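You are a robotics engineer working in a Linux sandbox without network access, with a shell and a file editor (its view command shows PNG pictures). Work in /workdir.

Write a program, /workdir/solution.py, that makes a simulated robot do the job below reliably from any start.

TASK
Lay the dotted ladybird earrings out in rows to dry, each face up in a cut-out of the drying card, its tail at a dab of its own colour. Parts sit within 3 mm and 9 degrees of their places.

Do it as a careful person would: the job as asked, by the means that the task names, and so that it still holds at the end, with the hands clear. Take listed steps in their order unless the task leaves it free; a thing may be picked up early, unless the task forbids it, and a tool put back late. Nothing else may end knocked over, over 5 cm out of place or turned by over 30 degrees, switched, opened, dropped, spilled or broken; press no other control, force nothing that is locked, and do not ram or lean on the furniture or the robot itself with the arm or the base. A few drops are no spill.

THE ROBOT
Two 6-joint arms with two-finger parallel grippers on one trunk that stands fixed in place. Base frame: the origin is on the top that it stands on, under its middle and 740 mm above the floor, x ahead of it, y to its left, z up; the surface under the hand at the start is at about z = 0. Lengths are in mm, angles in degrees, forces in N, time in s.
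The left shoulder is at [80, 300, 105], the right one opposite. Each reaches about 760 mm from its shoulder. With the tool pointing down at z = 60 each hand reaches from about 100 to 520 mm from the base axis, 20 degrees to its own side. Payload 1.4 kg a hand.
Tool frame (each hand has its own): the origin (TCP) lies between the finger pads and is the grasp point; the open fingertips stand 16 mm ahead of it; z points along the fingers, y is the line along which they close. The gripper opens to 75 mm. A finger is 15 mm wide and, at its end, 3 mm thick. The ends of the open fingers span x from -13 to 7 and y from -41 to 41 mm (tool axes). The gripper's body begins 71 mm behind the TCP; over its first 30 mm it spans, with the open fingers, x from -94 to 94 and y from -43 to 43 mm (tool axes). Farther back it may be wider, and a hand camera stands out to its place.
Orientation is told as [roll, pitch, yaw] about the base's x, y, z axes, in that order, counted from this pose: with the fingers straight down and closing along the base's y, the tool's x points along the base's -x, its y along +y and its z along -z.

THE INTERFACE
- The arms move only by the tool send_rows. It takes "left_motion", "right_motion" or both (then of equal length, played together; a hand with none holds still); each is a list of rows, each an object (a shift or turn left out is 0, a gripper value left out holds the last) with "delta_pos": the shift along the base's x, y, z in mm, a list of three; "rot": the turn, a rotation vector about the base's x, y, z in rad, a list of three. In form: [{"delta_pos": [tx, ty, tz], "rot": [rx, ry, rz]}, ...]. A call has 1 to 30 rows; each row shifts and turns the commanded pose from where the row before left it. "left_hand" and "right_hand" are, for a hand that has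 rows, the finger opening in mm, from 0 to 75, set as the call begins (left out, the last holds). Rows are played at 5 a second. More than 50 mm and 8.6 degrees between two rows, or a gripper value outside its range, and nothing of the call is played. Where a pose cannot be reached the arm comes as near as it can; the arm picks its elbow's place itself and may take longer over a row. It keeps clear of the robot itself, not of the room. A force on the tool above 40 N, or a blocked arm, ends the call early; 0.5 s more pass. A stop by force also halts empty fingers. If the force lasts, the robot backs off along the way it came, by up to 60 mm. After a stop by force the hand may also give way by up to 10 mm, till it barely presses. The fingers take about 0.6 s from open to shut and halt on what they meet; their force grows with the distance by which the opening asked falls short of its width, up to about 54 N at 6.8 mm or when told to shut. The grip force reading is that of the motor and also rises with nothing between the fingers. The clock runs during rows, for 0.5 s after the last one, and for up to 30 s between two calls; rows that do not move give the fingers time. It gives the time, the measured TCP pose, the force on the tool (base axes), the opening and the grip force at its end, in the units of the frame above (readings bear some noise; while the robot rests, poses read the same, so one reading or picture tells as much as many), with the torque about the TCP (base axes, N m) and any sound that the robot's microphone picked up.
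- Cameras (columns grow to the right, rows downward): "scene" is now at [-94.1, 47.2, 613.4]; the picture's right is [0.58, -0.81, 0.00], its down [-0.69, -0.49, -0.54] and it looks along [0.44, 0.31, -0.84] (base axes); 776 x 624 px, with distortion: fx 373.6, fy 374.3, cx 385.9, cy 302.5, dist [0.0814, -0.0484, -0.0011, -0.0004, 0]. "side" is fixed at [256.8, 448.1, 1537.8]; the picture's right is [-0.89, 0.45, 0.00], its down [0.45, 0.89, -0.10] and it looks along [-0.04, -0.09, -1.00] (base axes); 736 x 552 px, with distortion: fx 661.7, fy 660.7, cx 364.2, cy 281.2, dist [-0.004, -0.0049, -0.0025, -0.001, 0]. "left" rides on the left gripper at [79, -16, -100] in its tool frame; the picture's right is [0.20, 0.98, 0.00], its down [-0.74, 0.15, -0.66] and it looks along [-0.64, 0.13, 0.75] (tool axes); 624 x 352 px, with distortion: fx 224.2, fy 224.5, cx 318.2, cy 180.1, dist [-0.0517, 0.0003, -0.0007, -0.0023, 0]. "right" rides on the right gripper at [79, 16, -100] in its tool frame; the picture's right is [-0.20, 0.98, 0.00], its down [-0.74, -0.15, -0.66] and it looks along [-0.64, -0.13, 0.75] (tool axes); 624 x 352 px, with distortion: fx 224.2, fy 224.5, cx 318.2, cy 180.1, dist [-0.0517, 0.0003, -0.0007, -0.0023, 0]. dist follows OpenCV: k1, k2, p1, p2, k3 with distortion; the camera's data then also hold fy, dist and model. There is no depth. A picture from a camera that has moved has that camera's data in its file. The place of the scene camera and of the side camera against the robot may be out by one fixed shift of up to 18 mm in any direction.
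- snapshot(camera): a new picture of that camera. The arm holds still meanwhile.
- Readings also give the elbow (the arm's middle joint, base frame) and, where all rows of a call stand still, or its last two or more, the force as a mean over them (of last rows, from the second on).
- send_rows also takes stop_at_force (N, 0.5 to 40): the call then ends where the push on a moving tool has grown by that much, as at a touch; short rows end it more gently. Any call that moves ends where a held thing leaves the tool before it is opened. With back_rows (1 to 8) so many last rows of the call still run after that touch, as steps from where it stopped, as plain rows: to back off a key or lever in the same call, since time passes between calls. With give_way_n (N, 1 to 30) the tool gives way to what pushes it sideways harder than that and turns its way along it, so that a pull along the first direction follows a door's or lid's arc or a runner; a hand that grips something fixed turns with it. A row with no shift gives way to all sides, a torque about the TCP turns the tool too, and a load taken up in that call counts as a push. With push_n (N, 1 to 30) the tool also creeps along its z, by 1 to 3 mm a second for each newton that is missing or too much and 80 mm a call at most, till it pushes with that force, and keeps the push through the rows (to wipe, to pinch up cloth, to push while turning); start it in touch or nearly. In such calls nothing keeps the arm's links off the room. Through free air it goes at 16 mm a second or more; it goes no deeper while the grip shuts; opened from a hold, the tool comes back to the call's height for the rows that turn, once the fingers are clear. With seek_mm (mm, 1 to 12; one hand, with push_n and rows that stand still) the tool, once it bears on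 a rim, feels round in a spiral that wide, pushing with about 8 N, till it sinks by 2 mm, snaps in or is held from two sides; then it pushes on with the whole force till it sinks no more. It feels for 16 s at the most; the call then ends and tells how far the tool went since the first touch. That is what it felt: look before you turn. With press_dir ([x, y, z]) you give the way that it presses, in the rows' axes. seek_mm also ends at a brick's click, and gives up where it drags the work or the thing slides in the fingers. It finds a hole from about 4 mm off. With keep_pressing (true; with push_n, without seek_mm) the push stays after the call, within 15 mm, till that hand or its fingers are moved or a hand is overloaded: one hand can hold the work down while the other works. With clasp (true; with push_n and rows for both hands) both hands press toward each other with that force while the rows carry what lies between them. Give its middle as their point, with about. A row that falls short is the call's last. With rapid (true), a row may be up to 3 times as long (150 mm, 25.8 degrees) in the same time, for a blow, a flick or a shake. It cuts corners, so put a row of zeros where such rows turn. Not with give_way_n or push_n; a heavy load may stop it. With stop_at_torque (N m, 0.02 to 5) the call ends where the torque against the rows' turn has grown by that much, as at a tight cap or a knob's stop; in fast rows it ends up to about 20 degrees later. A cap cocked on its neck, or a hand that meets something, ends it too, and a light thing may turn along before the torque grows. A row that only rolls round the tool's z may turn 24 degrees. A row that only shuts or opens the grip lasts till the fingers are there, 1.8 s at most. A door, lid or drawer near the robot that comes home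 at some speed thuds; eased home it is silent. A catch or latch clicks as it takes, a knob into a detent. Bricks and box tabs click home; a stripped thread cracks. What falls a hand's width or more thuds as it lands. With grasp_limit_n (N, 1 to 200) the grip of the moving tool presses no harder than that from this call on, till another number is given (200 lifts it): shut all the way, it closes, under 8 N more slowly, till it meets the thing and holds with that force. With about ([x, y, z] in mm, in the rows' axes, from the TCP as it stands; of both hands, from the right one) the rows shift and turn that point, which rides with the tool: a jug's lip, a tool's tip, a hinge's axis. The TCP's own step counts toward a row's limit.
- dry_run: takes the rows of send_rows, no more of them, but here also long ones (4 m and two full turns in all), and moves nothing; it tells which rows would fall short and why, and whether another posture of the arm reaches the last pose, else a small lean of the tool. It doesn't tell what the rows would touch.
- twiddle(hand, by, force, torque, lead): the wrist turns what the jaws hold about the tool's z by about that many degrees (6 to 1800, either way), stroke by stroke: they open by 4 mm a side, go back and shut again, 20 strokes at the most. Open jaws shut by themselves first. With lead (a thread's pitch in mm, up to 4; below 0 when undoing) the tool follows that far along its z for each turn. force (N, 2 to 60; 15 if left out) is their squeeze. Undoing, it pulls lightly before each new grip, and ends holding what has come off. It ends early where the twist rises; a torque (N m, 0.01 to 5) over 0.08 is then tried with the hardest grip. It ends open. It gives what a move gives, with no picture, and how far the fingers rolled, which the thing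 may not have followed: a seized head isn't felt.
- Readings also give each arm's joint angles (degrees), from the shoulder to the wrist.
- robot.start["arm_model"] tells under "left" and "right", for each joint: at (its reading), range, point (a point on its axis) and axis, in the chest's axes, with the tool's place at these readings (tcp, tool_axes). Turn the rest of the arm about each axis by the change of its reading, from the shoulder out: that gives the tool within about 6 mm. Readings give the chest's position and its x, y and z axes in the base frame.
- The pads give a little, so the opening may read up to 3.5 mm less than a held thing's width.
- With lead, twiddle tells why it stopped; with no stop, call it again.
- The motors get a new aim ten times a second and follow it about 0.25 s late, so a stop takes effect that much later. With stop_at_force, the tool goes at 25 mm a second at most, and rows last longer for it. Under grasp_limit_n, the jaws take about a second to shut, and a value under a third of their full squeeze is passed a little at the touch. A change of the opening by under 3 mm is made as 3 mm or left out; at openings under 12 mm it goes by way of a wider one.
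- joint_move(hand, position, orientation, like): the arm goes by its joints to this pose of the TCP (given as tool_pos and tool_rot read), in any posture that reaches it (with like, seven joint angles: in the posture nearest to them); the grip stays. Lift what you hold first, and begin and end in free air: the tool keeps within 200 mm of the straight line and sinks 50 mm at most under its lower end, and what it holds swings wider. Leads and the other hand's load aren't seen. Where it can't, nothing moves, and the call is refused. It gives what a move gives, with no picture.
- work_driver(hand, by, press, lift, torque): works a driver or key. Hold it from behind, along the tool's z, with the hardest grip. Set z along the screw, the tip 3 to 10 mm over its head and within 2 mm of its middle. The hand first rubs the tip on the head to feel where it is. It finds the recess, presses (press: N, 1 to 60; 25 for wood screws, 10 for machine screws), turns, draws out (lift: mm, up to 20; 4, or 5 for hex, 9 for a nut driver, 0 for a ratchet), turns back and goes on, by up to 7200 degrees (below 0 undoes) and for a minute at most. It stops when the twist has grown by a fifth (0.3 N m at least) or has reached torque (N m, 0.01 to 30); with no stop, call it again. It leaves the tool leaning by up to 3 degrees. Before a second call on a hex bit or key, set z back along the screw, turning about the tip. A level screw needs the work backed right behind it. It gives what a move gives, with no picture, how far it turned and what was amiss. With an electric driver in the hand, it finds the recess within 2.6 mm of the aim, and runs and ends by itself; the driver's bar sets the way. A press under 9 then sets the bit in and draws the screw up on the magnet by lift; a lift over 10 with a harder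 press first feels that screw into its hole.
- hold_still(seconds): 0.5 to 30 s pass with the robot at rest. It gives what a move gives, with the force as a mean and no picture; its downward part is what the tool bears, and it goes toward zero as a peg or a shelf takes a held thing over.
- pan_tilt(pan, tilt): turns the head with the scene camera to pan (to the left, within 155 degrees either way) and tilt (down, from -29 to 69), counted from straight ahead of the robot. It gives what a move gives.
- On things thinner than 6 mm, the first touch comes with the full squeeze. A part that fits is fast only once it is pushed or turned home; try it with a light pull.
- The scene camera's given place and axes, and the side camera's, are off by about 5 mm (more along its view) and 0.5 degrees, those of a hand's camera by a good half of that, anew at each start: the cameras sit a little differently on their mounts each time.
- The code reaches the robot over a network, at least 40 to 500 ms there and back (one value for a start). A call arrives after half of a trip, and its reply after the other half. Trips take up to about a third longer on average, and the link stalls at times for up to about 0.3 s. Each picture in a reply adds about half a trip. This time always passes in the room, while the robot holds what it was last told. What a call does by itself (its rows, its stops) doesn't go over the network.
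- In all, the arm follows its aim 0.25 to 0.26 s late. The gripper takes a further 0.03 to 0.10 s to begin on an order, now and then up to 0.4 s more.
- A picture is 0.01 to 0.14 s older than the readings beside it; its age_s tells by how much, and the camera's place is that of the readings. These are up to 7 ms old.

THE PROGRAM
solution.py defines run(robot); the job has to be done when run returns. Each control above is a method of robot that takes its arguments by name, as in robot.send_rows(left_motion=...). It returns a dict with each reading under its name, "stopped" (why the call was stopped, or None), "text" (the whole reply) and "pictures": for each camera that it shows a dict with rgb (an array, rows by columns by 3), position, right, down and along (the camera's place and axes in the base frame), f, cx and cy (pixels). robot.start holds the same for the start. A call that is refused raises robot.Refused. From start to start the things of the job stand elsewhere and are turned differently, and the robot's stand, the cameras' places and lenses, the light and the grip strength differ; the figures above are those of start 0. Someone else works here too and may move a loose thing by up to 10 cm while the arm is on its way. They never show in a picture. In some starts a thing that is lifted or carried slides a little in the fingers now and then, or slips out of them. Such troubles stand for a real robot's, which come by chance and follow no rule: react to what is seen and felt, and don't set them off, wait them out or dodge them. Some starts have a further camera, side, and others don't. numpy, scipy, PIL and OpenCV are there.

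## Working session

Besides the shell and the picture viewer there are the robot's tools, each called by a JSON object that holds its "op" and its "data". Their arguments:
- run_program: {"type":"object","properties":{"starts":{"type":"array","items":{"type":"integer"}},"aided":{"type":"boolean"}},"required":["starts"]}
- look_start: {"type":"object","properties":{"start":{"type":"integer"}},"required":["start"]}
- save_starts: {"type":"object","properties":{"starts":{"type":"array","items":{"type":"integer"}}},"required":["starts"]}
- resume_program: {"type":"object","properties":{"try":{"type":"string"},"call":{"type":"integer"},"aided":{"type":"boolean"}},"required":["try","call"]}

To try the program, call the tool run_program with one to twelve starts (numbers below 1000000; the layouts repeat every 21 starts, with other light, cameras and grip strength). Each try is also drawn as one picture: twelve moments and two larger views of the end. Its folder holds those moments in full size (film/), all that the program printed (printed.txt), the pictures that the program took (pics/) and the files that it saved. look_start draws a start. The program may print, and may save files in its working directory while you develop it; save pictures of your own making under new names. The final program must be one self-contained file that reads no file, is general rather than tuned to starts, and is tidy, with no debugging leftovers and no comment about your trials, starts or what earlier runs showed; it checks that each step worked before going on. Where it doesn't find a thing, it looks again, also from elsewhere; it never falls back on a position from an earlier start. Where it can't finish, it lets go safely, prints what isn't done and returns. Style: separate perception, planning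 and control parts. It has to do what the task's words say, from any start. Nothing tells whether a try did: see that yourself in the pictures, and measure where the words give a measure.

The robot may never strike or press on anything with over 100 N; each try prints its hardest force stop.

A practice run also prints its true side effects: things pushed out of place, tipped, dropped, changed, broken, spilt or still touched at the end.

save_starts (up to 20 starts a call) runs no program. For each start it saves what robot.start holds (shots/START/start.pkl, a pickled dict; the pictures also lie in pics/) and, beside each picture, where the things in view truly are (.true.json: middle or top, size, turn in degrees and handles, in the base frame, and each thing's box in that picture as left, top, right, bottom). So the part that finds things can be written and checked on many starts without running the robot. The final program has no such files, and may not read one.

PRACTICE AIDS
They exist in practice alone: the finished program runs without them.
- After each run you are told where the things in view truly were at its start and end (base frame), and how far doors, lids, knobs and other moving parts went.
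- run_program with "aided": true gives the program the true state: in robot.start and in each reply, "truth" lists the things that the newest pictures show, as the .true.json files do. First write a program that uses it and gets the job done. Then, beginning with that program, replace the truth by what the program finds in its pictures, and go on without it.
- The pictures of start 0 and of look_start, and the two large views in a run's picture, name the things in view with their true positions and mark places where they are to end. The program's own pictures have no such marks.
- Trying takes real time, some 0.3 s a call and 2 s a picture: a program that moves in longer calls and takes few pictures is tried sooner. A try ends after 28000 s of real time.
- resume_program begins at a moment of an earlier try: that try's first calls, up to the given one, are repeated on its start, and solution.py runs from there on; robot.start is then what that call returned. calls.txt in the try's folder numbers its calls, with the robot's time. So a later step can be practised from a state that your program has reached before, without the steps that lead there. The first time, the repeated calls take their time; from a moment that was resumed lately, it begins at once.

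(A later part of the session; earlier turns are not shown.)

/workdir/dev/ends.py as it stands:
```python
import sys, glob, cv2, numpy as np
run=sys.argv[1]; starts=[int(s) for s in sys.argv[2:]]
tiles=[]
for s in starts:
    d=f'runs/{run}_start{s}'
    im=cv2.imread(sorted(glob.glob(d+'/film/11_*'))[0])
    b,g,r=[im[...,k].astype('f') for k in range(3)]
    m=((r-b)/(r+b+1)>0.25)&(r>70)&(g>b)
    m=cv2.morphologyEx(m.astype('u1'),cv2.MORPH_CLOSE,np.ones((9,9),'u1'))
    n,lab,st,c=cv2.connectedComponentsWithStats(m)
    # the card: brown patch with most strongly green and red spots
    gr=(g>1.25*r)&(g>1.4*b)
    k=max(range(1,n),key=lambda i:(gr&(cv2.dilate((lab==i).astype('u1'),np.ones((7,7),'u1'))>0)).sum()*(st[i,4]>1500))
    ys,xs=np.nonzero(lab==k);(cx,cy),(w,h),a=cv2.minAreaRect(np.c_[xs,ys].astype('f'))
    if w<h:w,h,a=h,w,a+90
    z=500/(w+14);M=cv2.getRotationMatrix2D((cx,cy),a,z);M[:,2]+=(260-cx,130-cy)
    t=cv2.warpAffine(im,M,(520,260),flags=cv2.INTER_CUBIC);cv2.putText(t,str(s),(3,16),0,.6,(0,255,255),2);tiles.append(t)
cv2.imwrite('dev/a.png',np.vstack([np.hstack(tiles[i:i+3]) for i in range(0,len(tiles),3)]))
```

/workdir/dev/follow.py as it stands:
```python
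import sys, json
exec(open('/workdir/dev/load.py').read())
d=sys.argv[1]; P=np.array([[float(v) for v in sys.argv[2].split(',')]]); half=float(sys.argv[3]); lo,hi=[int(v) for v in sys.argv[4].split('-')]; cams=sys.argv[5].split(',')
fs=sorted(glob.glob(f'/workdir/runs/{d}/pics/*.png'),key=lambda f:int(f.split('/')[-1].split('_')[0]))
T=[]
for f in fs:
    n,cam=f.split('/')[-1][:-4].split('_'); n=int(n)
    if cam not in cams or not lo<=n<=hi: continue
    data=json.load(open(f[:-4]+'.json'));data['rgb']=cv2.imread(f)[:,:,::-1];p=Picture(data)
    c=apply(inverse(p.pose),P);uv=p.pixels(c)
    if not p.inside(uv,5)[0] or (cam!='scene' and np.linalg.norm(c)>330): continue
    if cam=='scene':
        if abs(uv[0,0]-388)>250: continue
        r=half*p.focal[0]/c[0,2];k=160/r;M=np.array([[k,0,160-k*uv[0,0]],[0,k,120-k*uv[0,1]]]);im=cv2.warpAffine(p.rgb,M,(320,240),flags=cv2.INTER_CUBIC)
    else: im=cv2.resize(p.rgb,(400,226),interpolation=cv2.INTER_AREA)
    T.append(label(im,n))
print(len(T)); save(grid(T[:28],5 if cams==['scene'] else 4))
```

```bash
cd /workdir; cat src/70_job.py
```

```text
# ======================================================================================
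# The job
# ======================================================================================

class Job:
    """Takes the earrings to the card colour by colour, checking each step."""

    HEAD_POSES = ((50, 58), (0, 60), (-50, 58))
    VIEW_HEIGHTS = ((45.0, 80.0, 130.0), (120.0, 80.0, 170.0))
    PICK_TOLERANCE = np.r_[1.5, 1.5, 3.0, rad([2, 2, 2.5])]
    SEAT_TOLERANCE = np.r_[0.4, 0.4, 1.5, rad([2.5, 2.5, 1.0])]
    DRIFT = pose(place=(0.45, 0.0, 0.0))      # of an earring from the fingers to its rest, in the tool frame
    RELEASE = pose(place=(-0.3, 0.0, DROP))   # from a seat; a round tail slides in, but a hook would catch
    MOST_TURNS, MOST_HANDLINGS = 150, 10

    def __init__(self, robot):
        self.robot = robot
        self.arms = [Arm(robot, hand) for hand in ("left", "right")]
        self.scene = Scene()
        self.planner = Planner(self.scene, self.arms)
        self.turns = 0

    # ---- looking -----------------------------------------------------------------------

    def scene_picture(self, data):
        """A picture from the scene camera, with its true pose and what the robot hides in it."""
        picture = Picture(data)
        picture.pose = self.scene.head.camera(picture.read_pose)
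        capsules = [MAST] + [capsule for arm in self.arms for capsule in arm_capsules(arm.kinematics, arm.links)]
        picture.hidden = robot_cover(picture.pose, capsules, [arm.kinematics.base for arm in self.arms])
        self.scene.balance(picture, "scene")
        return picture

    def look_round(self):
        """Scene pictures of the whole table, from which the card's place is brought up to date."""
        for shift in (0, 20, -20):
            pictures = []
            for pan, tilt in self.HEAD_POSES:
                self.robot.pan_tilt(pan=pan + shift, tilt=tilt)
                pictures.append(self.scene_picture(self.robot.snapshot(camera="scene")["pictures"]["scene"]))
            if self.scene.find_card(pictures):
                return pictures
        raise Setback("the card isn't to be seen")

    def survey(self, extra=()):
        for arm in self.arms:
            self.park(arm)
        self.scene.survey(self.look_round(), extra)

    def look(self, arm):
        picture = arm.look()
        self.scene.balance(picture, arm.hand)
        return picture

    def look_at(self, place, heights, slope=None, most_risk=BARRED):
        """Bring a hand's camera over a place; returns that arm and its picture."""
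        (_, tool, risk), arm = min(((self.planner.view(arm, place, heights, slope), arm) for arm in self.arms),
                                   key=lambda entry: entry[0][0])
        if not risk < most_risk:
            raise Unreachable("there is no safe view of that place")
        if arm.parked or not arm.calibrated:
            self.use(arm)
            tool = self.planner.view(arm, place, heights, slope)[1]
        self.go(arm, tool)
        return arm, self.look(arm)

    def inspect(self, earring):
        """See how an earring lies, and strike it off the list if it is seated or isn't there."""
        for heights in self.VIEW_HEIGHTS:
            _, picture = self.look_at(earring.place[:3, 3], heights)
            slot = self.scene.slot_under(earring)
            if slot is not None and self.scene.is_seated(picture, self.card_in(picture), slot):
                self.scene.loose.remove(earring)
                self.scene.filled[slot] = True
                return
            if self.scene.find_earring(picture, earring):
                return
        self.scene.loose.remove(earring)
        self.scene.false_spots.append(earring.place)
        self.scene.scan(picture, earring.place[:3, 3])

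    def card_in(self, picture, held=None):
        """The card's pose in a hand's picture, where it has to be near its last place."""
        before, card = self.scene.card, self.scene.track_card(picture, held)
        if card is None or not same_place(before, card):
            raise Setback("the card has been moved")
        return card

    # ---- moving ------------------------------------------------------------------------

    def reach(self, arm, links, opening):
        """Go along a clear way to these link angles."""
        for least_rounds in (0, 3, 6):
            path = self.planner.route(arm, links, opening, least_rounds)
            if path is not None:
                with suppress(Unreachable):
                    return arm.follow(path, opening if arm.held is None else None, rehearse=True)
        self.planner.avoid(arm, links)
        raise Unreachable("no clear way was found")

    def go(self, arm, tool, opening=OPEN):
        self.reach(arm, arm.model.solve(tool), opening)

    def rise(self, arm):
        """Lift the fingertips clear of the work."""
        height = apply(arm.tool, TIP[None])[0, 2]
        if height < HOVER - 3:
            arm.slide(raised(arm.tool, HOVER + CARD_TOP / 2 - height))

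    def park(self, arm):
        for tries_left in (2, 1, 0):
            try:
                if not arm.parked:
                    self.rise(arm)
                    self.reach(arm, HOME, OPEN)
                    arm.park()
            except Setback:
                self.planner.avoid(arm, arm.links)
                if not tries_left:
                    raise

    def use(self, arm):
        """Make this the working arm, with the other one out of its way."""
        if arm.parked and not all(each.parked for each in self.arms):
            self.survey()
        for _ in range(3):
            if not arm.calibrated:
                self.calibrate(arm)
        if not arm.calibrated:
            raise Setback(f"the {arm.hand} hand's place can't be told from the card")
        if arm.parked:
            arm.unpark()

    def calibrate(self, arm):
        """Learn where a hand truly is from views of the card, which has to lie still meanwhile."""
        card, views, pictures = self.scene.card, [], []
        arm.model.adopt(ArmModel.USUAL)
        if arm.parked:
            arm.unpark()
        for tool in self.planner.card_views(arm, 11):
            try:
                self.go(arm, tool, WIDE_OPEN)
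            except Unreachable:
                continue
            pictures.append(self.look(arm))
            seen = self.scene.sight_card(pictures[-1], search=len(views) < 3)
            if seen is not None:
                views.append((arm.read, arm.command, seen))
                arm.model.calibrate(views, card)
        steady = len(views) >= 6
        if steady:
            fingertips = find_fingertips(pictures, arm.model.mount, arm.opening)
            steady = np.sort(arm.model.calibrate(views, card, fingertips))[-2] < 3
        self.survey()
        arm.calibrated = steady and same_place(card, self.scene.card)

    # ---- handling ----------------------------------------------------------------------

    def come_over(self, arm, earring, grasp):
        """Bring the fingers over an earring for this grasp; returns whether it lies as planned for."""
        planned = earring.place
        self.go(arm, raised(planned @ grasp, HOVER))
        if not self.scene.find_earring(self.look(arm), earring):
            self.planner.avoid(arm, arm.links, 3)
        return earring.checked and same_place(planned, earring.place, 10, rad(8))

    def come_down(self, arm, place, grasp):
        """Rest the fingertips at a grasp of an earring's place; returns how much higher the table is felt."""
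        arm.slide(raised(place @ grasp, 4), rehearse=True)
        arm.settle(lambda: (inverse(grasp), raised(place, 4)), self.PICK_TOLERANCE, 6)
        arm.touch_down(place @ grasp)
        return arm.miss(arm.links, inverse(grasp), place)[2]

    def pick(self, arm, earring, grasp):
        """Close the fingers on the earring below them and lift it.

        Where the resting hand can't make the earring out, it lies on the line of sight from above,
        at the height at which the table is felt.
        """
        place, lead = earring.place, np.eye(4)
        toward_camera = np.r_[-sight_slope(arm.tool @ arm.model.mount, place[:3, 3] + DOME_MIDDLE), 1.0]
        for play in (3.0, 3.0, 4.0):
            aim = place @ lead
            felt = self.come_down(arm, aim, grasp)
            picture = self.look(arm)
            fit = fit_lying(picture, raised(place, felt), earring.colour, 5, rad([-8, -4, 0, 4, 8]))
            place = picture.pose @ fit.seen if fit else pose(place=felt * toward_camera) @ place
            if fit is None and place[2, 3] > earring.place[2, 3] + 5:
                raise Setback("the fingers don't come down beside the earring")
            if np.all(np.abs(arm.miss(arm.links, inverse(grasp), place)[:2]) < play):
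                break
            lead = flat_pose(*-0.6 * arm.miss(arm.links, inverse(grasp), aim)[:2], 0.0)
            arm.slide(raised(arm.tool, 4))
        else:
            raise Setback("the fingers don't come to the earring's middle")
        held = inverse(arm.tool) @ place
        held[1, 3] = 0.0
        arm.set_fingers(0.0)
        arm.held = held
        if not 12 < arm.opening < 25:
            raise Setback("the fingers didn't close on the earring")
        arm.slide(raised(arm.tool, HOVER))
        held = fit_held(self.look(arm), arm.model.mount, arm.held, earring.colour)
        if held is not None:
            arm.held = held

    def drag(self, arm, earring, grip, spot):
        """Draw the earring below the fingers toward a spot by its hook."""
        arm.set_fingers(0.0)
        self.come_down(arm, earring.place, grip)
        arm.scrape((spot - earring.place)[:2, 3])
        earring.place = spot
        self.rise(arm)

    def seat(self, arm, earring, slot):
        """Line the held earring up over its cut-out, let it drop in and check how it lies."""
        def aim():
            picture = self.look(arm)
            held = fit_held(picture, arm.model.mount, arm.held, earring.colour)
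            if held is None or not same_place(inverse(arm.held) @ held, np.eye(4), 1.2, rad(5)):
                raise Setback("the earring has slid in the fingers")
            if not same_place(inverse(arm.held) @ held, np.eye(4), 0.75, rad(2.7)):
                arm.held = held
            return self.DRIFT @ arm.held, self.card_in(picture, arm.tool @ arm.held) @ SEATS[slot] @ self.RELEASE

        self.go(arm, raised(self.scene.card @ SEATS[slot] @ inverse(arm.held), DROP + 22))
        arm.slide(raised(aim()[1] @ inverse(arm.held), 1.0), rehearse=True)
        if arm.settle(aim, self.SEAT_TOLERANCE, 14) > 2:
            self.scene.reopen(slot)
            raise Setback("the earring doesn't come to its cut-out")
        self.let_go(arm, earring)
        self.scene.sightings[slot].clear()
        picture = self.look(arm)
        if self.scene.is_seated(picture, self.card_in(picture), slot):
            self.scene.loose.remove(earring)
            self.scene.filled[slot] = True

    def put_down(self, arm, earring, spot):
        tool = spot @ inverse(arm.held)
        self.go(arm, raised(tool, HOVER))
        arm.slide(raised(tool, 4), rehearse=True)
        arm.touch_down(tool)
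        self.let_go(arm, earring)

    def let_go(self, arm, earring):
        earring.place, earring.checked = self.scene.resting(arm.tool @ arm.held), False
        arm.held = None
        arm.set_fingers(OPEN)
        arm.slide(raised(arm.tool, HOVER))

    def handle(self, earring):
        """Take one step with this earring: look at it, or move it toward its cut-out."""
        if not earring.checked:
            return self.inspect(earring)
        transfer = self.planner.transfer(earring)
        if transfer is None:
            earring.handled = self.MOST_HANDLINGS
        elif transfer.arm.parked:
            self.use(transfer.arm)
        elif self.come_over(transfer.arm, earring, transfer.grasp):
            earring.handled, earring.checked = earring.handled + 1, False
            self.carry_out(transfer, earring)

    def carry_out(self, transfer, earring):
        if transfer.dragged:
            return self.drag(transfer.arm, earring, transfer.grasp, transfer.spot)
        self.pick(transfer.arm, earring, transfer.grasp)
        if transfer.slot is None:
            self.put_down(transfer.arm, earring, transfer.spot)
        else:
            self.seat(transfer.arm, earring, transfer.slot)

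    def empty_hand(self, arm, earring):
        """Put down what a hand holds, on a free part of the table if that can be reached."""
        for _ in range(3):
            if arm.held is None or arm.opening < 12:
                break
            with suppress(Setback):
                self.rise(arm)
                self.reach(arm, HOME, OPEN)
                self.look_round()
            try:
                self.put_down(arm, earring, self.planner.resting_spot(arm, earring, arm.held))
            except Setback:
                self.planner.avoid(arm, arm.links)
        if arm.held is not None:
            with suppress(Setback):
                self.let_go(arm, earring)

    def attempt(self, step, *arguments, earring=None):
        """Take a step; after a setback, empty the hand and, unless a move was merely left out, look round anew."""
        try:
            step(*arguments)
        except (Setback, self.robot.Refused) as setback:
            if earring is not None:
                earring.handled += 1
            harmless = isinstance(setback, Unreachable)
            for arm in (arm for arm in self.arms if not arm.parked):
                if not harmless:
                    self.planner.avoid(arm, arm.links, 12 if isinstance(setback, Halted) else 2)
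                self.empty_hand(arm, earring)
                with suppress(Setback):
                    self.rise(arm)
            if harmless:
                return
            self.survey()
        self.turns += 1

    # ---- the whole ---------------------------------------------------------------------

    def candidates(self, colour):
        return [earring for earring in self.scene.loose
                if earring.colour == colour and earring.handled < self.MOST_HANDLINGS]

    def search(self, colour):
        """Look for a missing earring with the scene camera, then with the hands."""
        self.survey()
        for points in self.planner.lookouts():
            while len(points) and not self.candidates(colour):
                place = self.planner.next_lookout(points)
                distances = np.linalg.norm(points - place, axis=1)
                done = distances < 30
                with suppress(Unreachable):
                    arm, picture = self.look_at(place, self.VIEW_HEIGHTS[1], most_risk=14)
                    self.scene.scan(picture, place)
                    done |= (distances < 125) & self.planner.in_sight(arm, picture.pose, points)
                points = points[~done]

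    def lay_out(self, colour):
        """Fill the cut-outs of one colour."""
        searches = 0
        while self.scene.open_slots(colour).size and self.turns < self.MOST_TURNS:
            earring = min(self.candidates(colour), key=self.planner.urgency, default=None)
            seen = sum(each.checked and each.colour == colour for each in self.scene.loose)
            if earring is not None:
                self.attempt(self.handle, earring, earring=earring)
            elif searches < 2 and seen < self.scene.open_slots(colour).size:
                searches += 1
                self.attempt(self.search, colour)
            else:
                return

    def check_slots(self, slot, due):
        """Look at a filled cut-out and its due neighbours from a new side; strike off those that prove
        open or have now been seen from two sides."""
        scene = self.scene
        near = [other for other in due if apart(SEATS[other], SEATS[slot]) < 50]
        middle = (scene.card @ SEATS[near])[:, :3, 3].mean(0)
        _, picture = self.look_at(middle, self.VIEW_HEIGHTS[0], scene.new_slope(slot))
        card = self.card_in(picture)
        for other in near:
            if not scene.is_seated(picture, card, other):
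                scene.reopen(other)
            if not scene.filled[other] or scene.parallax(other)[0] > 0.4:
                due.remove(other)

    def check_card(self):
        """Look again at every filled cut-out; only views from two sides show a hook that rests on the edge."""
        due = list(np.flatnonzero(self.scene.filled))
        for slot in np.repeat(due, 3):
            if slot in due:
                self.attempt(self.check_slots, slot, due)

    def work(self):
        """Survey the table, lay the colours out in turn and go over the card until it is complete."""
        first = self.scene_picture(self.robot.start["pictures"]["scene"])
        for arm in self.arms:
            arm.glide(np.r_[arm.links[0], HOME[1:]], OPEN)
            arm.glide(HOME)
            arm.park()
        self.survey([first])
        self.attempt(self.use, min(self.arms, key=lambda arm: apart(pose(place=arm.kinematics.base), self.scene.card)))
        for _ in range(3):
            for earring in self.scene.loose:
                earring.handled = min(earring.handled, self.MOST_HANDLINGS - 4)
            for colour in range(len(COLOURS)):
                self.lay_out(colour)
            self.check_card()
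            if self.scene.filled.all():
                break

    def stand_down(self):
        """Put down what a hand still holds and take the hands clear, as far as that can be done."""
        for arm in self.arms:
            with suppress(Setback, self.robot.Refused):
                if arm.held is not None:
                    self.empty_hand(arm, Earring(arm.tool @ arm.held, 0))
                self.park(arm)

    def report(self):
        missing = [COLOURS[dab] if dab >= 0 else "unknown" for dab in self.scene.dabs[~self.scene.filled]]
        if missing:
            print("Not done: no earring was seated at these dabs:", ", ".join(missing))
        else:
            print("All earrings lie in their cut-outs.")


def run(robot):
    """Do the job; whatever stops it, end with empty hands and tell what is left undone."""
    job = Job(robot)
    try:
        job.work()
    except Exception as trouble:
        print("Stopped early:", repr(trouble))
    job.stand_down()
    job.report()
```

{"op": "run_program", "data": {"starts": [189,190,191,192,193,194,195,196,197,198,199,200]}}

```text
start 189: the program ran to its end; ended at 1132 s after 732 calls; force stops 0; side effects: none; picture: runs/037_start189/film.png
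truly, at the start (base frame, mm): drying card middle [275.0, 360.0, 6.0], turned -90.0 degrees; red ladybird earring middle [198.0, 116.0, 5.0], turned -117.0 degrees; red ladybird earring middle [59.0, 149.0, 5.0], turned -59.0 degrees; yellow ladybird earring middle [227.0, 765.0, 5.0], turned 116.0 degrees; yellow ladybird earring middle [47.0, 627.0, 5.0], turned -42.0 degrees; green ladybird earring middle [148.0, 314.0, 5.0], turned -7.0 degrees; green ladybird earring middle [255.0, 647.0, 5.0], turned -103.0 degrees; white ladybird earring middle [406.0, 136.0, 5.0], turned -47.0 degrees; white ladybird earring middle [373.0, 674.0, 5.0], turned -73.0 degrees; green ladybird earring middle [371.0, 9.0, 5.0], turned -126.0 degrees; green ladybird earring middle [104.0, 599.0, 5.0], turned 157.0 degrees; white ladybird earring middle [341.0, 93.0, 5.0], turned -74.0 degrees; white ladybird earring middle [362.0, 627.0, 5.0], turned -87.0 degrees; red ladybird earring middle [271.0, 111.0, 5.0], turned 107.0 degrees; red ladybird earring middle [267.0, 160.0, 5.0], turned -121.0 degrees; yellow ladybird earring middle [418.0, 525.0, 5.0], turned 12.0 degrees
truly, at the end (base frame, mm): drying card middle [307.0, 392.0, 6.0], turned -89.0 degrees; red ladybird earring middle [277.0, 374.0, 13.0], turned -90.0 degrees; red ladybird earring middle [277.0, 337.0, 13.0], turned -90.0 degrees; yellow ladybird earring middle [355.0, 447.0, 13.0], turned -89.0 degrees; yellow ladybird earring middle [277.0, 302.0, 13.0], turned -90.0 degrees; green ladybird earring middle [355.0, 374.0, 13.0], turned -89.0 degrees; green ladybird earring middle [276.0, 482.0, 13.0], turned -89.0 degrees; white ladybird earring middle [276.0, 447.0, 13.0], turned -90.0 degrees; white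 ladybird earring middle [357.0, 267.0, 13.0], turned -89.0 degrees; green ladybird earring middle [355.0, 339.0, 13.0], turned -89.0 degrees; green ladybird earring middle [277.0, 518.0, 13.0], turned -90.0 degrees; white ladybird earring middle [277.0, 410.0, 13.0], turned -89.0 degrees; white ladybird earring middle [356.0, 303.0, 13.0], turned -89.0 degrees; red ladybird earring middle [354.0, 483.0, 13.0], turned -89.0 degrees; red ladybird earring middle [354.0, 519.0, 13.0], turned -89.0 degrees; yellow ladybird earring middle [355.0, 411.0, 13.0], turned -89.0 degrees
All earrings lie in their cut-outs.

start 190: the program ran to its end; ended at 1344 s after 798 calls; force stops 0; side effects: none; picture: runs/037_start190/film.png
truly, at the start (base frame, mm): drying card middle [263.0, 59.0, 6.0], turned -92.0 degrees; red ladybird earring middle [272.0, -143.0, 5.0], turned -135.0 degrees; red ladybird earring middle [178.0, -210.0, 5.0], turned 154.0 degrees; yellow ladybird earring middle [234.0, 367.0, 5.0], turned 129.0 degrees; green ladybird earring middle [120.0, -165.0, 5.0], turned 34.0 degrees; green ladybird earring middle [267.0, 431.0, 5.0], turned -128.0 degrees; white ladybird earring middle [396.0, -2.0, 5.0], turned 89.0 degrees; white ladybird earring middle [408.0, 364.0, 5.0], turned 107.0 degrees; green ladybird earring middle [441.0, -201.0, 5.0], turned -93.0 degrees; green ladybird earring middle [166.0, 285.0, 5.0], turned 144.0 degrees; white ladybird earring middle [413.0, -148.0, 5.0], turned 165.0 degrees; white ladybird earring middle [376.0, 265.0, 5.0], turned -87.0 degrees; red ladybird earring middle [314.0, -228.0, 5.0], turned -70.0 degrees; red ladybird earring middle [336.0, -171.0, 5.0], turned 43.0 degrees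; yellow ladybird earring middle [388.0, 204.0, 5.0], turned -18.0 degrees; yellow ladybird earring middle [294.0, 298.0, 5.0], turned -58.0 degrees
truly, at the end (base frame, mm): drying card middle [263.0, 59.0, 6.0], turned -92.0 degrees; red ladybird earring middle [314.0, 183.0, 13.0], turned -92.0 degrees; red ladybird earring middle [313.0, 148.0, 13.0], turned -91.0 degrees; yellow ladybird earring middle [229.0, -67.0, 13.0], turned -91.0 degrees; yellow ladybird earring middle [230.0, -31.0, 13.0], turned -91.0 degrees; green ladybird earring middle [309.0, 4.0, 13.0], turned -92.0 degrees; green ladybird earring middle [236.0, 185.0, 13.0], turned -92.0 degrees; white ladybird earring middle [234.0, 78.0, 13.0], turned -92.0 degrees; white ladybird earring middle [308.0, -69.0, 13.0], turned -92.0 degrees; green ladybird earring middle [310.0, 39.0, 13.0], turned -93.0 degrees; green ladybird earring middle [234.0, 149.0, 13.0], turned -91.0 degrees; white ladybird earring middle [309.0, -32.0, 13.0], turned -92.0 degrees; white ladybird earring middle [234.0, 113.0, 13.0], turned -93.0 degrees; red ladybird earring middle [233.0, 42.0, 13.0], turned -92.0 degrees; red ladybird earring middle [231.0, 6.0, 13.0], turned -92.0 degrees; yellow ladybird earring middle [311.0, 75.0, 13.0], turned -91.0 degrees
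All earrings lie in their cut-outs.

start 191: the program ran to its end; ended at 1113 s after 721 calls; force stops 0; side effects: none; picture: runs/037_start191/film.png
truly, at the start (base frame, mm): drying card middle [276.0, 6.0, 6.0], turned -87.0 degrees; red ladybird earring middle [281.0, -232.0, 5.0], turned -156.0 degrees; red ladybird earring middle [201.0, -222.0, 5.0], turned -40.0 degrees; yellow ladybird earring middle [314.0, 313.0, 5.0], turned -143.0 degrees; yellow ladybird earring middle [187.0, 252.0, 5.0], turned -157.0 degrees; green ladybird earring middle [91.0, -131.0, 5.0], turned -41.0 degrees; green ladybird earring middle [295.0, 420.0, 5.0], turned 77.0 degrees; white ladybird earring middle [429.0, -121.0, 5.0], turned -32.0 degrees; white ladybird earring middle [418.0, 248.0, 5.0], turned -78.0 degrees; green ladybird earring middle [476.0, -268.0, 5.0], turned -116.0 degrees; green ladybird earring middle [-29.0, 129.0, 5.0], turned 21.0 degrees; white ladybird earring middle [372.0, -310.0, 5.0], turned -89.0 degrees; white ladybird earring middle [338.0, 230.0, 5.0], turned 7.0 degrees; red ladybird earring middle [195.0, -295.0, 5.0], turned -110.0 degrees; red ladybird earring middle [388.0, -233.0, 5.0], turned 36.0 degrees; yellow ladybird earring middle [436.0, 31.0, 5.0], turned 144.0 degrees
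truly, at the end (base frame, mm): drying card middle [276.0, 6.0, 6.0], turned -87.0 degrees; red ladybird earring middle [320.0, 99.0, 13.0], turned -88.0 degrees; red ladybird earring middle [250.0, -49.0, 13.0], turned -87.0 degrees; yellow ladybird earring middle [251.0, -85.0, 13.0], turned -86.0 degrees; yellow ladybird earring middle [322.0, 62.0, 13.0], turned -88.0 degrees; green ladybird earring middle [328.0, -45.0, 13.0], turned -85.0 degrees; green ladybird earring middle [242.0, 94.0, 13.0], turned -88.0 degrees; white ladybird earring middle [245.0, 23.0, 13.0], turned -88.0 degrees; white ladybird earring middle [330.0, -118.0, 13.0], turned -89.0 degrees; green ladybird earring middle [325.0, -10.0, 13.0], turned -88.0 degrees; green ladybird earring middle [241.0, 130.0, 13.0], turned -87.0 degrees; white ladybird earring middle [330.0, -81.0, 13.0], turned -87.0 degrees; white ladybird earring middle [244.0, 58.0, 13.0], turned -87.0 degrees; red ladybird earring middle [247.0, -14.0, 13.0], turned -88.0 degrees; red ladybird earring middle [318.0, 135.0, 13.0], turned -86.0 degrees; yellow ladybird earring middle [253.0, -121.0, 13.0], turned -87.0 degrees
All earrings lie in their cut-outs.

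start 192: the program ran to its end; ended at 1219 s after 771 calls; force stops 0; side effects: none; picture: runs/037_start192/film.png
truly, at the start (base frame, mm): drying card middle [275.0, 160.0, 6.0], turned -90.0 degrees; red ladybird earring middle [263.0, -49.0, 5.0], turned -156.0 degrees; red ladybird earring middle [114.0, -178.0, 5.0], turned 77.0 degrees; yellow ladybird earring middle [405.0, 547.0, 5.0], turned 51.0 degrees; yellow ladybird earring middle [-10.0, 353.0, 5.0], turned -24.0 degrees; green ladybird earring middle [120.0, 115.0, 5.0], turned -148.0 degrees; green ladybird earring middle [231.0, 464.0, 5.0], turned 52.0 degrees; white ladybird earring middle [420.0, -45.0, 5.0], turned -32.0 degrees; white ladybird earring middle [352.0, 437.0, 5.0], turned -2.0 degrees; green ladybird earring middle [411.0, -109.0, 5.0], turned 121.0 degrees; green ladybird earring middle [132.0, 249.0, 5.0], turned 142.0 degrees; white ladybird earring middle [325.0, -164.0, 5.0], turned -13.0 degrees; white ladybird earring middle [423.0, 294.0, 5.0], turned -58.0 degrees; red ladybird earring middle [188.0, -168.0, 5.0], turned 124.0 degrees; red ladybird earring middle [319.0, -56.0, 5.0], turned -136.0 degrees; yellow ladybird earring middle [412.0, 368.0, 5.0], turned -73.0 degrees
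truly, at the end (base frame, mm): drying card middle [275.0, 160.0, 6.0], turned -90.0 degrees; red ladybird earring middle [245.0, 142.0, 13.0], turned -90.0 degrees; red ladybird earring middle [245.0, 106.0, 13.0], turned -90.0 degrees; yellow ladybird earring middle [323.0, 178.0, 13.0], turned -90.0 degrees; yellow ladybird earring middle [245.0, 70.0, 13.0], turned -91.0 degrees; green ladybird earring middle [244.0, 250.0, 13.0], turned -90.0 degrees; green ladybird earring middle [323.0, 142.0, 13.0], turned -90.0 degrees; white ladybird earring middle [323.0, 70.0, 13.0], turned -90.0 degrees; white ladybird earring middle [244.0, 213.0, 13.0], turned -90.0 degrees; green ladybird earring middle [323.0, 106.0, 13.0], turned -90.0 degrees; green ladybird earring middle [246.0, 286.0, 13.0], turned -90.0 degrees; white ladybird earring middle [323.0, 34.0, 13.0], turned -90.0 degrees; white ladybird earring middle [245.0, 178.0, 13.0], turned -90.0 degrees; red ladybird earring middle [323.0, 250.0, 13.0], turned -89.0 degrees; red ladybird earring middle [323.0, 286.0, 13.0], turned -90.0 degrees; yellow ladybird earring middle [323.0, 214.0, 13.0], turned -88.0 degrees
All earrings lie in their cut-outs.

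start 193: the program ran to its end; ended at 1541 s after 826 calls; force stops 0; side effects: none; picture: runs/037_start193/film.png
truly, at the start (base frame, mm): drying card middle [242.0, 78.0, 6.0], turned 2.0 degrees; red ladybird earring middle [335.0, -57.0, 5.0], turned 175.0 degrees; red ladybird earring middle [68.0, -132.0, 5.0], turned -112.0 degrees; yellow ladybird earring middle [341.0, 392.0, 5.0], turned -149.0 degrees; yellow ladybird earring middle [125.0, 360.0, 5.0], turned 100.0 degrees; green ladybird earring middle [158.0, -71.0, 5.0], turned 166.0 degrees; green ladybird earring middle [270.0, 394.0, 5.0], turned -85.0 degrees; white ladybird earring middle [442.0, 15.0, 5.0], turned -171.0 degrees; white ladybird earring middle [410.0, 456.0, 5.0], turned -76.0 degrees; green ladybird earring middle [439.0, -160.0, 5.0], turned -140.0 degrees; green ladybird earring middle [296.0, 207.0, 5.0], turned 34.0 degrees; white ladybird earring middle [257.0, -155.0, 5.0], turned 5.0 degrees; white ladybird earring middle [231.0, 205.0, 5.0], turned -60.0 degrees; red ladybird earring middle [242.0, -229.0, 5.0], turned -63.0 degrees; red ladybird earring middle [361.0, -126.0, 5.0], turned 96.0 degrees; yellow ladybird earring middle [447.0, 285.0, 5.0], turned -99.0 degrees
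truly, at the end (base frame, mm): drying card middle [242.0, 78.0, 6.0], turned 2.0 degrees; red ladybird earring middle [151.0, 125.0, 13.0], turned 2.0 degrees; red ladybird earring middle [115.0, 123.0, 13.0], turned 1.0 degrees; yellow ladybird earring middle [223.0, 126.0, 13.0], turned 2.0 degrees; yellow ladybird earring middle [368.0, 52.0, 13.0], turned 0.0 degrees; green ladybird earring middle [259.0, 127.0, 13.0], turned 2.0 degrees; green ladybird earring middle [296.0, 128.0, 13.0], turned 1.0 degrees; white ladybird earring middle [367.0, 130.0, 13.0], turned 0.0 degrees; white ladybird earring middle [330.0, 129.0, 13.0], turned 1.0 degrees; green ladybird earring middle [153.0, 46.0, 13.0], turned 1.0 degrees; green ladybird earring middle [117.0, 45.0, 13.0], turned 1.0 degrees; white ladybird earring middle [189.0, 47.0, 13.0], turned 2.0 degrees; white ladybird earring middle [225.0, 48.0, 13.0], turned 1.0 degrees; red ladybird earring middle [297.0, 49.0, 13.0], turned 1.0 degrees; red ladybird earring middle [261.0, 49.0, 13.0], turned 2.0 degrees; yellow ladybird earring middle [333.0, 51.0, 13.0], turned 1.0 degrees
All earrings lie in their cut-outs.

start 194: the program ran to its end; ended at 1081 s after 690 calls; force stops 0; side effects: none; picture: runs/037_start194/film.png
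truly, at the start (base frame, mm): drying card middle [244.0, 61.0, 6.0], turned -93.0 degrees; red ladybird earring middle [240.0, -197.0, 5.0], turned -135.0 degrees; red ladybird earring middle [156.0, -241.0, 5.0], turned 43.0 degrees; yellow ladybird earring middle [359.0, 342.0, 5.0], turned -66.0 degrees; yellow ladybird earring middle [283.0, 400.0, 5.0], turned 9.0 degrees; green ladybird earring middle [82.0, -99.0, 5.0], turned 20.0 degrees; green ladybird earring middle [270.0, 330.0, 5.0], turned -56.0 degrees; white ladybird earring middle [402.0, -76.0, 5.0], turned -96.0 degrees; white ladybird earring middle [359.0, 392.0, 5.0], turned 64.0 degrees; green ladybird earring middle [382.0, -305.0, 5.0], turned -29.0 degrees; green ladybird earring middle [198.0, 320.0, 5.0], turned 56.0 degrees; white ladybird earring middle [269.0, -265.0, 5.0], turned 176.0 degrees; white ladybird earring middle [381.0, 183.0, 5.0], turned -69.0 degrees; red ladybird earring middle [204.0, -317.0, 5.0], turned -87.0 degrees; red ladybird earring middle [316.0, -157.0, 5.0], turned -133.0 degrees; yellow ladybird earring middle [340.0, 273.0, 5.0], turned -35.0 degrees
truly, at the end (base frame, mm): drying card middle [244.0, 61.0, 6.0], turned -93.0 degrees; red ladybird earring middle [297.0, 149.0, 13.0], turned -92.0 degrees; red ladybird earring middle [210.0, 9.0, 13.0], turned -94.0 degrees; yellow ladybird earring middle [207.0, -63.0, 13.0], turned -93.0 degrees; yellow ladybird earring middle [210.0, -27.0, 13.0], turned -94.0 degrees; green ladybird earring middle [290.0, 4.0, 13.0], turned -93.0 degrees; green ladybird earring middle [220.0, 153.0, 13.0], turned -93.0 degrees; white ladybird earring middle [285.0, -68.0, 13.0], turned -94.0 degrees; white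 ladybird earring middle [216.0, 81.0, 13.0], turned -95.0 degrees; green ladybird earring middle [291.0, 40.0, 13.0], turned -94.0 degrees; green ladybird earring middle [221.0, 189.0, 13.0], turned -94.0 degrees; white ladybird earring middle [287.0, -32.0, 13.0], turned -93.0 degrees; white ladybird earring middle [218.0, 116.0, 13.0], turned -92.0 degrees; red ladybird earring middle [213.0, 45.0, 13.0], turned -95.0 degrees; red ladybird earring middle [300.0, 184.0, 13.0], turned -92.0 degrees; yellow ladybird earring middle [293.0, 76.0, 13.0], turned -93.0 degrees
All earrings lie in their cut-outs.

start 195: the program ran to its end; ended at 1505 s after 855 calls; force stops 0; side effects: none; picture: runs/037_start195/film.png
truly, at the start (base frame, mm): drying card middle [245.0, 2.0, 6.0], turned 12.0 degrees; red ladybird earring middle [204.0, -182.0, 5.0], turned 77.0 degrees; red ladybird earring middle [164.0, -339.0, 5.0], turned 44.0 degrees; yellow ladybird earring middle [387.0, 355.0, 5.0], turned 13.0 degrees; yellow ladybird earring middle [338.0, 246.0, 5.0], turned -99.0 degrees; green ladybird earring middle [265.0, -217.0, 5.0], turned 149.0 degrees; green ladybird earring middle [260.0, 280.0, 5.0], turned -166.0 degrees; white ladybird earring middle [442.0, -237.0, 5.0], turned 81.0 degrees; white ladybird earring middle [455.0, 322.0, 5.0], turned -60.0 degrees; green ladybird earring middle [527.0, -301.0, 5.0], turned 60.0 degrees; green ladybird earring middle [154.0, 189.0, 5.0], turned -169.0 degrees; white ladybird earring middle [340.0, -317.0, 5.0], turned 5.0 degrees; white ladybird earring middle [352.0, 169.0, 5.0], turned 13.0 degrees; red ladybird earring middle [231.0, -303.0, 5.0], turned 174.0 degrees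; red ladybird earring middle [367.0, -197.0, 5.0], turned -87.0 degrees; yellow ladybird earring middle [438.0, 166.0, 5.0], turned -36.0 degrees
truly, at the end (base frame, mm): drying card middle [245.0, 2.0, 6.0], turned 12.0 degrees; red ladybird earring middle [147.0, 30.0, 13.0], turned 11.0 degrees; red ladybird earring middle [304.0, -16.0, 13.0], turned 10.0 degrees; yellow ladybird earring middle [339.0, -10.0, 13.0], turned 12.0 degrees; yellow ladybird earring middle [218.0, 45.0, 13.0], turned 12.0 degrees; green ladybird earring middle [163.0, -46.0, 13.0], turned 12.0 degrees; green ladybird earring middle [288.0, 60.0, 13.0], turned 11.0 degrees; white ladybird earring middle [233.0, -32.0, 13.0], turned 12.0 degrees; white ladybird earring middle [359.0, 75.0, 13.0], turned 12.0 degrees; green ladybird earring middle [128.0, -54.0, 13.0], turned 11.0 degrees; green ladybird earring middle [253.0, 52.0, 13.0], turned 12.0 degrees; white ladybird earring middle [198.0, -39.0, 13.0], turned 12.0 degrees; white ladybird earring middle [323.0, 67.0, 13.0], turned 12.0 degrees; red ladybird earring middle [112.0, 23.0, 13.0], turned 13.0 degrees; red ladybird earring middle [269.0, -24.0, 13.0], turned 12.0 degrees; yellow ladybird earring middle [374.0, -1.0, 13.0], turned 12.0 degrees
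All earrings lie in their cut-outs.

start 196: the program ran to its end; ended at 893 s after 610 calls; force stops 0; side effects: none; picture: runs/037_start196/film.png
truly, at the start (base frame, mm): drying card middle [261.0, 342.0, 6.0], turned -90.0 degrees; red ladybird earring middle [293.0, 141.0, 5.0], turned -120.0 degrees; red ladybird earring middle [127.0, 219.0, 5.0], turned -77.0 degrees; yellow ladybird earring middle [354.0, 682.0, 5.0], turned -107.0 degrees; yellow ladybird earring middle [157.0, 606.0, 5.0], turned 170.0 degrees; green ladybird earring middle [89.0, 110.0, 5.0], turned -25.0 degrees; green ladybird earring middle [277.0, 634.0, 5.0], turned 29.0 degrees; white ladybird earring middle [389.0, 149.0, 5.0], turned 1.0 degrees; white ladybird earring middle [430.0, 581.0, 5.0], turned -93.0 degrees; green ladybird earring middle [449.0, 39.0, 5.0], turned 95.0 degrees; green ladybird earring middle [21.0, 433.0, 5.0], turned -5.0 degrees; white ladybird earring middle [393.0, 34.0, 5.0], turned 172.0 degrees; white ladybird earring middle [355.0, 556.0, 5.0], turned -63.0 degrees; red ladybird earring middle [165.0, 107.0, 5.0], turned 139.0 degrees; red ladybird earring middle [435.0, 130.0, 5.0], turned -158.0 degrees; yellow ladybird earring middle [425.0, 454.0, 5.0], turned 178.0 degrees
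truly, at the end (base frame, mm): drying card middle [261.0, 342.0, 6.0], turned -90.0 degrees; red ladybird earring middle [232.0, 288.0, 13.0], turned -89.0 degrees; red ladybird earring middle [309.0, 432.0, 13.0], turned -91.0 degrees; yellow ladybird earring middle [309.0, 396.0, 13.0], turned -89.0 degrees; yellow ladybird earring middle [232.0, 216.0, 13.0], turned -90.0 degrees; green ladybird earring middle [231.0, 468.0, 13.0], turned -87.0 degrees; green ladybird earring middle [309.0, 288.0, 13.0], turned -89.0 degrees; white ladybird earring middle [231.0, 396.0, 13.0], turned -89.0 degrees; white ladybird earring middle [231.0, 360.0, 13.0], turned -90.0 degrees; green ladybird earring middle [310.0, 325.0, 13.0], turned -90.0 degrees; green ladybird earring middle [232.0, 432.0, 13.0], turned -90.0 degrees; white ladybird earring middle [309.0, 217.0, 13.0], turned -90.0 degrees; white ladybird earring middle [309.0, 252.0, 13.0], turned -90.0 degrees; red ladybird earring middle [309.0, 469.0, 13.0], turned -90.0 degrees; red ladybird earring middle [231.0, 324.0, 13.0], turned -90.0 degrees; yellow ladybird earring middle [309.0, 360.0, 13.0], turned -90.0 degrees
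All earrings lie in their cut-outs.

start 197: the program ran to its end; ended at 1204 s after 789 calls; force stops 0; side effects: none; picture: runs/037_start197/film.png
truly, at the start (base frame, mm): drying card middle [251.0, -1.0, 6.0], turned 172.0 degrees; red ladybird earring middle [275.0, -183.0, 5.0], turned 101.0 degrees; red ladybird earring middle [234.0, -327.0, 5.0], turned 20.0 degrees; yellow ladybird earring middle [351.0, 230.0, 5.0], turned -166.0 degrees; yellow ladybird earring middle [43.0, 172.0, 5.0], turned 176.0 degrees; green ladybird earring middle [148.0, -153.0, 5.0], turned 45.0 degrees; green ladybird earring middle [200.0, 208.0, 5.0], turned -133.0 degrees; white ladybird earring middle [428.0, -190.0, 5.0], turned -120.0 degrees; white ladybird earring middle [267.0, 350.0, 5.0], turned -132.0 degrees; green ladybird earring middle [397.0, -397.0, 5.0], turned -20.0 degrees; green ladybird earring middle [126.0, 184.0, 5.0], turned -104.0 degrees; white ladybird earring middle [319.0, -373.0, 5.0], turned 126.0 degrees; white ladybird earring middle [343.0, 166.0, 5.0], turned -9.0 degrees; red ladybird earring middle [345.0, -302.0, 5.0], turned 66.0 degrees; red ladybird earring middle [359.0, -158.0, 5.0], turned 150.0 degrees; yellow ladybird earring middle [389.0, 146.0, 5.0], turned -159.0 degrees
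truly, at the end (base frame, mm): drying card middle [251.0, -1.0, 6.0], turned 172.0 degrees; red ladybird earring middle [201.0, 36.0, 13.0], turned 171.0 degrees; red ladybird earring middle [369.0, -68.0, 13.0], turned 172.0 degrees; yellow ladybird earring middle [131.0, 48.0, 13.0], turned 171.0 degrees; yellow ladybird earring middle [297.0, -57.0, 13.0], turned 172.0 degrees; green ladybird earring middle [345.0, 15.0, 13.0], turned 171.0 degrees; green ladybird earring middle [226.0, -46.0, 13.0], turned 172.0 degrees; white ladybird earring middle [155.0, -35.0, 13.0], turned 172.0 degrees; white ladybird earring middle [273.0, 26.0, 13.0], turned 172.0 degrees; green ladybird earring middle [379.0, 9.0, 13.0], turned 173.0 degrees; green ladybird earring middle [190.0, -41.0, 13.0], turned 171.0 degrees; white ladybird earring middle [119.0, -30.0, 13.0], turned 172.0 degrees; white ladybird earring middle [308.0, 20.0, 13.0], turned 172.0 degrees; red ladybird earring middle [236.0, 30.0, 13.0], turned 173.0 degrees; red ladybird earring middle [333.0, -62.0, 13.0], turned 172.0 degrees; yellow ladybird earring middle [166.0, 42.0, 13.0], turned 171.0 degrees
All earrings lie in their cut-outs.

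start 198: the program ran to its end; ended at 969 s after 644 calls; force stops 0; side effects: none; picture: runs/037_start198/film.png
truly, at the start (base frame, mm): drying card middle [223.0, 306.0, 6.0], turned -93.0 degrees; red ladybird earring middle [167.0, 77.0, 5.0], turned -150.0 degrees; red ladybird earring middle [84.0, -10.0, 5.0], turned -105.0 degrees; yellow ladybird earring middle [319.0, 649.0, 5.0], turned -115.0 degrees; yellow ladybird earring middle [15.0, 439.0, 5.0], turned 41.0 degrees; green ladybird earring middle [59.0, 141.0, 5.0], turned 56.0 degrees; green ladybird earring middle [186.0, 609.0, 5.0], turned -164.0 degrees; white ladybird earring middle [348.0, 168.0, 5.0], turned 178.0 degrees; white ladybird earring middle [265.0, 640.0, 5.0], turned 168.0 degrees; green ladybird earring middle [457.0, -41.0, 5.0], turned -102.0 degrees; green ladybird earring middle [55.0, 511.0, 5.0], turned -2.0 degrees; white ladybird earring middle [229.0, 69.0, 5.0], turned -42.0 degrees; white ladybird earring middle [298.0, 506.0, 5.0], turned -39.0 degrees; red ladybird earring middle [215.0, -41.0, 5.0], turned -93.0 degrees; red ladybird earring middle [336.0, 79.0, 5.0], turned -107.0 degrees; yellow ladybird earring middle [355.0, 325.0, 5.0], turned -52.0 degrees
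truly, at the end (base frame, mm): drying card middle [223.0, 306.0, 6.0], turned -93.0 degrees; red ladybird earring middle [276.0, 393.0, 13.0], turned -93.0 degrees; red ladybird earring middle [191.0, 254.0, 13.0], turned -93.0 degrees; yellow ladybird earring middle [274.0, 357.0, 13.0], turned -93.0 degrees; yellow ladybird earring middle [189.0, 218.0, 13.0], turned -92.0 degrees; green ladybird earring middle [200.0, 433.0, 13.0], turned -93.0 degrees; green ladybird earring middle [268.0, 250.0, 13.0], turned -92.0 degrees; white ladybird earring middle [197.0, 361.0, 13.0], turned -93.0 degrees; white ladybird earring middle [195.0, 325.0, 13.0], turned -94.0 degrees; green ladybird earring middle [198.0, 397.0, 13.0], turned -93.0 degrees; green ladybird earring middle [271.0, 285.0, 13.0], turned -93.0 degrees; white ladybird earring middle [267.0, 213.0, 13.0], turned -93.0 degrees; white ladybird earring middle [265.0, 177.0, 13.0], turned -93.0 degrees; red ladybird earring middle [193.0, 289.0, 13.0], turned -93.0 degrees; red ladybird earring middle [279.0, 429.0, 13.0], turned -93.0 degrees; yellow ladybird earring middle [272.0, 321.0, 13.0], turned -93.0 degrees
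All earrings lie in their cut-outs.

start 199: the program ran to its end; ended at 1109 s after 686 calls; force stops 0; side effects: none; picture: runs/037_start199/film.png
truly, at the start (base frame, mm): drying card middle [225.0, 410.0, 6.0], turned -90.0 degrees; red ladybird earring middle [254.0, 199.0, 5.0], turned -130.0 degrees; red ladybird earring middle [74.0, 87.0, 5.0], turned 156.0 degrees; yellow ladybird earring middle [215.0, 756.0, 5.0], turned -22.0 degrees; yellow ladybird earring middle [88.0, 620.0, 5.0], turned -106.0 degrees; green ladybird earring middle [129.0, 173.0, 5.0], turned -162.0 degrees; green ladybird earring middle [283.0, 682.0, 5.0], turned -124.0 degrees; white ladybird earring middle [361.0, 294.0, 5.0], turned 4.0 degrees; white ladybird earring middle [389.0, 656.0, 5.0], turned -158.0 degrees; green ladybird earring middle [356.0, 84.0, 5.0], turned -71.0 degrees; green ladybird earring middle [15.0, 446.0, 5.0], turned 113.0 degrees; white ladybird earring middle [176.0, 188.0, 5.0], turned -12.0 degrees; white ladybird earring middle [281.0, 610.0, 5.0], turned -58.0 degrees; red ladybird earring middle [227.0, 103.0, 5.0], turned 63.0 degrees; red ladybird earring middle [326.0, 144.0, 5.0], turned 166.0 degrees; yellow ladybird earring middle [357.0, 544.0, 5.0], turned 21.0 degrees
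truly, at the end (base frame, mm): drying card middle [225.0, 410.0, 6.0], turned -90.0 degrees; red ladybird earring middle [273.0, 536.0, 13.0], turned -89.0 degrees; red ladybird earring middle [274.0, 500.0, 13.0], turned -90.0 degrees; yellow ladybird earring middle [195.0, 320.0, 13.0], turned -89.0 degrees; yellow ladybird earring middle [272.0, 428.0, 13.0], turned -90.0 degrees; green ladybird earring middle [195.0, 500.0, 13.0], turned -90.0 degrees; green ladybird earring middle [272.0, 357.0, 13.0], turned -89.0 degrees; white ladybird earring middle [195.0, 464.0, 13.0], turned -92.0 degrees; white ladybird earring middle [273.0, 320.0, 13.0], turned -90.0 degrees; green ladybird earring middle [273.0, 392.0, 13.0], turned -90.0 degrees; green ladybird earring middle [195.0, 536.0, 13.0], turned -90.0 degrees; white ladybird earring middle [195.0, 428.0, 13.0], turned -89.0 degrees; white ladybird earring middle [272.0, 284.0, 13.0], turned -90.0 degrees; red ladybird earring middle [195.0, 392.0, 13.0], turned -90.0 degrees; red ladybird earring middle [194.0, 356.0, 13.0], turned -90.0 degrees; yellow ladybird earring middle [273.0, 464.0, 13.0], turned -91.0 degrees
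All earrings lie in their cut-outs.

start 200: the program ran to its end; ended at 1260 s after 801 calls; force stops 0; side effects: none; picture: runs/037_start200/film.png
truly, at the start (base frame, mm): drying card middle [275.0, 160.0, 6.0], turned -90.0 degrees; red ladybird earring middle [276.0, -53.0, 5.0], turned -146.0 degrees; red ladybird earring middle [30.0, -146.0, 5.0], turned -134.0 degrees; yellow ladybird earring middle [221.0, 418.0, 5.0], turned -175.0 degrees; yellow ladybird earring middle [164.0, 393.0, 5.0], turned 162.0 degrees; green ladybird earring middle [93.0, -31.0, 5.0], turned -126.0 degrees; green ladybird earring middle [180.0, 510.0, 5.0], turned 73.0 degrees; white ladybird earring middle [458.0, -64.0, 5.0], turned 74.0 degrees; white ladybird earring middle [373.0, 487.0, 5.0], turned 76.0 degrees; green ladybird earring middle [442.0, -185.0, 5.0], turned -66.0 degrees; green ladybird earring middle [127.0, 239.0, 5.0], turned 146.0 degrees; white ladybird earring middle [263.0, -178.0, 5.0], turned 98.0 degrees; white ladybird earring middle [321.0, 367.0, 5.0], turned 103.0 degrees; red ladybird earring middle [355.0, -149.0, 5.0], turned -44.0 degrees; red ladybird earring middle [359.0, -66.0, 5.0], turned -134.0 degrees; yellow ladybird earring middle [437.0, 259.0, 5.0], turned 122.0 degrees
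truly, at the end (base frame, mm): drying card middle [275.0, 160.0, 6.0], turned -90.0 degrees; red ladybird earring middle [244.0, 142.0, 13.0], turned -89.0 degrees; red ladybird earring middle [323.0, 286.0, 13.0], turned -89.0 degrees; yellow ladybird earring middle [245.0, 70.0, 13.0], turned -91.0 degrees; yellow ladybird earring middle [323.0, 178.0, 13.0], turned -90.0 degrees; green ladybird earring middle [246.0, 286.0, 13.0], turned -90.0 degrees; green ladybird earring middle [323.0, 143.0, 13.0], turned -88.0 degrees; white ladybird earring middle [322.0, 71.0, 13.0], turned -89.0 degrees; white ladybird earring middle [245.0, 214.0, 13.0], turned -90.0 degrees; green ladybird earring middle [323.0, 106.0, 13.0], turned -93.0 degrees; green ladybird earring middle [244.0, 250.0, 13.0], turned -89.0 degrees; white ladybird earring middle [323.0, 34.0, 13.0], turned -90.0 degrees; white ladybird earring middle [245.0, 178.0, 13.0], turned -90.0 degrees; red ladybird earring middle [323.0, 250.0, 13.0], turned -90.0 degrees; red ladybird earring middle [244.0, 106.0, 13.0], turned -89.0 degrees; yellow ladybird earring middle [246.0, 34.0, 13.0], turned -90.0 degrees
All earrings lie in their cut-outs.
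```

```bash
cd /workdir; python3 dev/follow.py 036_start206 278,-99,5 130 100-600 left,right; cat dev/ends2.py; echo; cat dev/ends3.py
```

```text
25
import sys, glob, cv2, numpy as np
tiles=[]
for s in (168,175,178,177,179,171):
    fs=sorted(glob.glob(f'runs/031_start{s}/pics/*_left.png')+glob.glob(f'runs/031_start{s}/pics/*_right.png'),key=lambda f:int(f.split('/')[-1].split('_')[0]))
    t=cv2.resize(cv2.imread(fs[-1]),None,fx=1.3,fy=1.3,interpolation=cv2.INTER_CUBIC);cv2.putText(t,str(s),(3,18),0,.7,(0,255,255),2);tiles.append(t)
cv2.imwrite('dev/a.png',np.vstack([np.hstack(tiles[i:i+2]) for i in range(0,len(tiles),2)]))

import sys, glob, cv2, numpy as np
def pics(s,pat): return sorted(glob.glob(f'runs/031_start{s}/pics/*_{pat}.png'),key=lambda f:int(f.split('/')[-1].split('_')[0]))
def tile(f,w=520,h=293):
    t=cv2.resize(cv2.imread(f),(w,h),interpolation=cv2.INTER_AREA);cv2.putText(t,f.split('start')[1].replace('pics/','').replace('film/',''),(3,16),0,.55,(0,255,255),2);return t
T=[tile(f) for f in pics(168,'left')[-9:-3]]
T+=[tile(f) for f in sorted(glob.glob('runs/031_start170/film/*'))[:3]]
hand=sorted(pics(170,'left')+pics(170,'right'),key=lambda f:int(f.split('/')[-1].split('_')[0]))
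print([f.split('/')[-1] for f in hand[:30]]); print([f.split('/')[-1] for f in pics(170,'scene')])
T+=[tile(f) for f in pics(170,'scene')[1:7]]
cv2.imwrite('dev/a.png',np.vstack([np.hstack(T[i:i+3]) for i in range(0,len(T),3)]))
```

```bash
cd /workdir; md5sum solution.py; python3 dev/follow.py 036_start206 278,-99,5 130 100-600 left,right; cp dev/a.png dev/m206.png; python3 dev/ends.py 037 189 190 191 192 193 194 195 196 197 198 199 200; cp dev/a.png dev/m037.png; ls runs/037_start189 runs/037_start189/film; tail -5 runs/037_start189/printed.txt
```

```text
c65cb60b0f27bae5282d2b72c8952c63  solution.py
25
runs/037_start189:
calls.txt
film
film.png
pics
printed.txt
solution.py

runs/037_start189/film:
00_0s.png
01_39s.png
02_94s.png
03_123s.png
04_186s.png
05_281s.png
06_444s.png
07_590s.png
08_738s.png
09_754s.png
10_931s.png
11_1132s.png
All earrings lie in their cut-outs.
```

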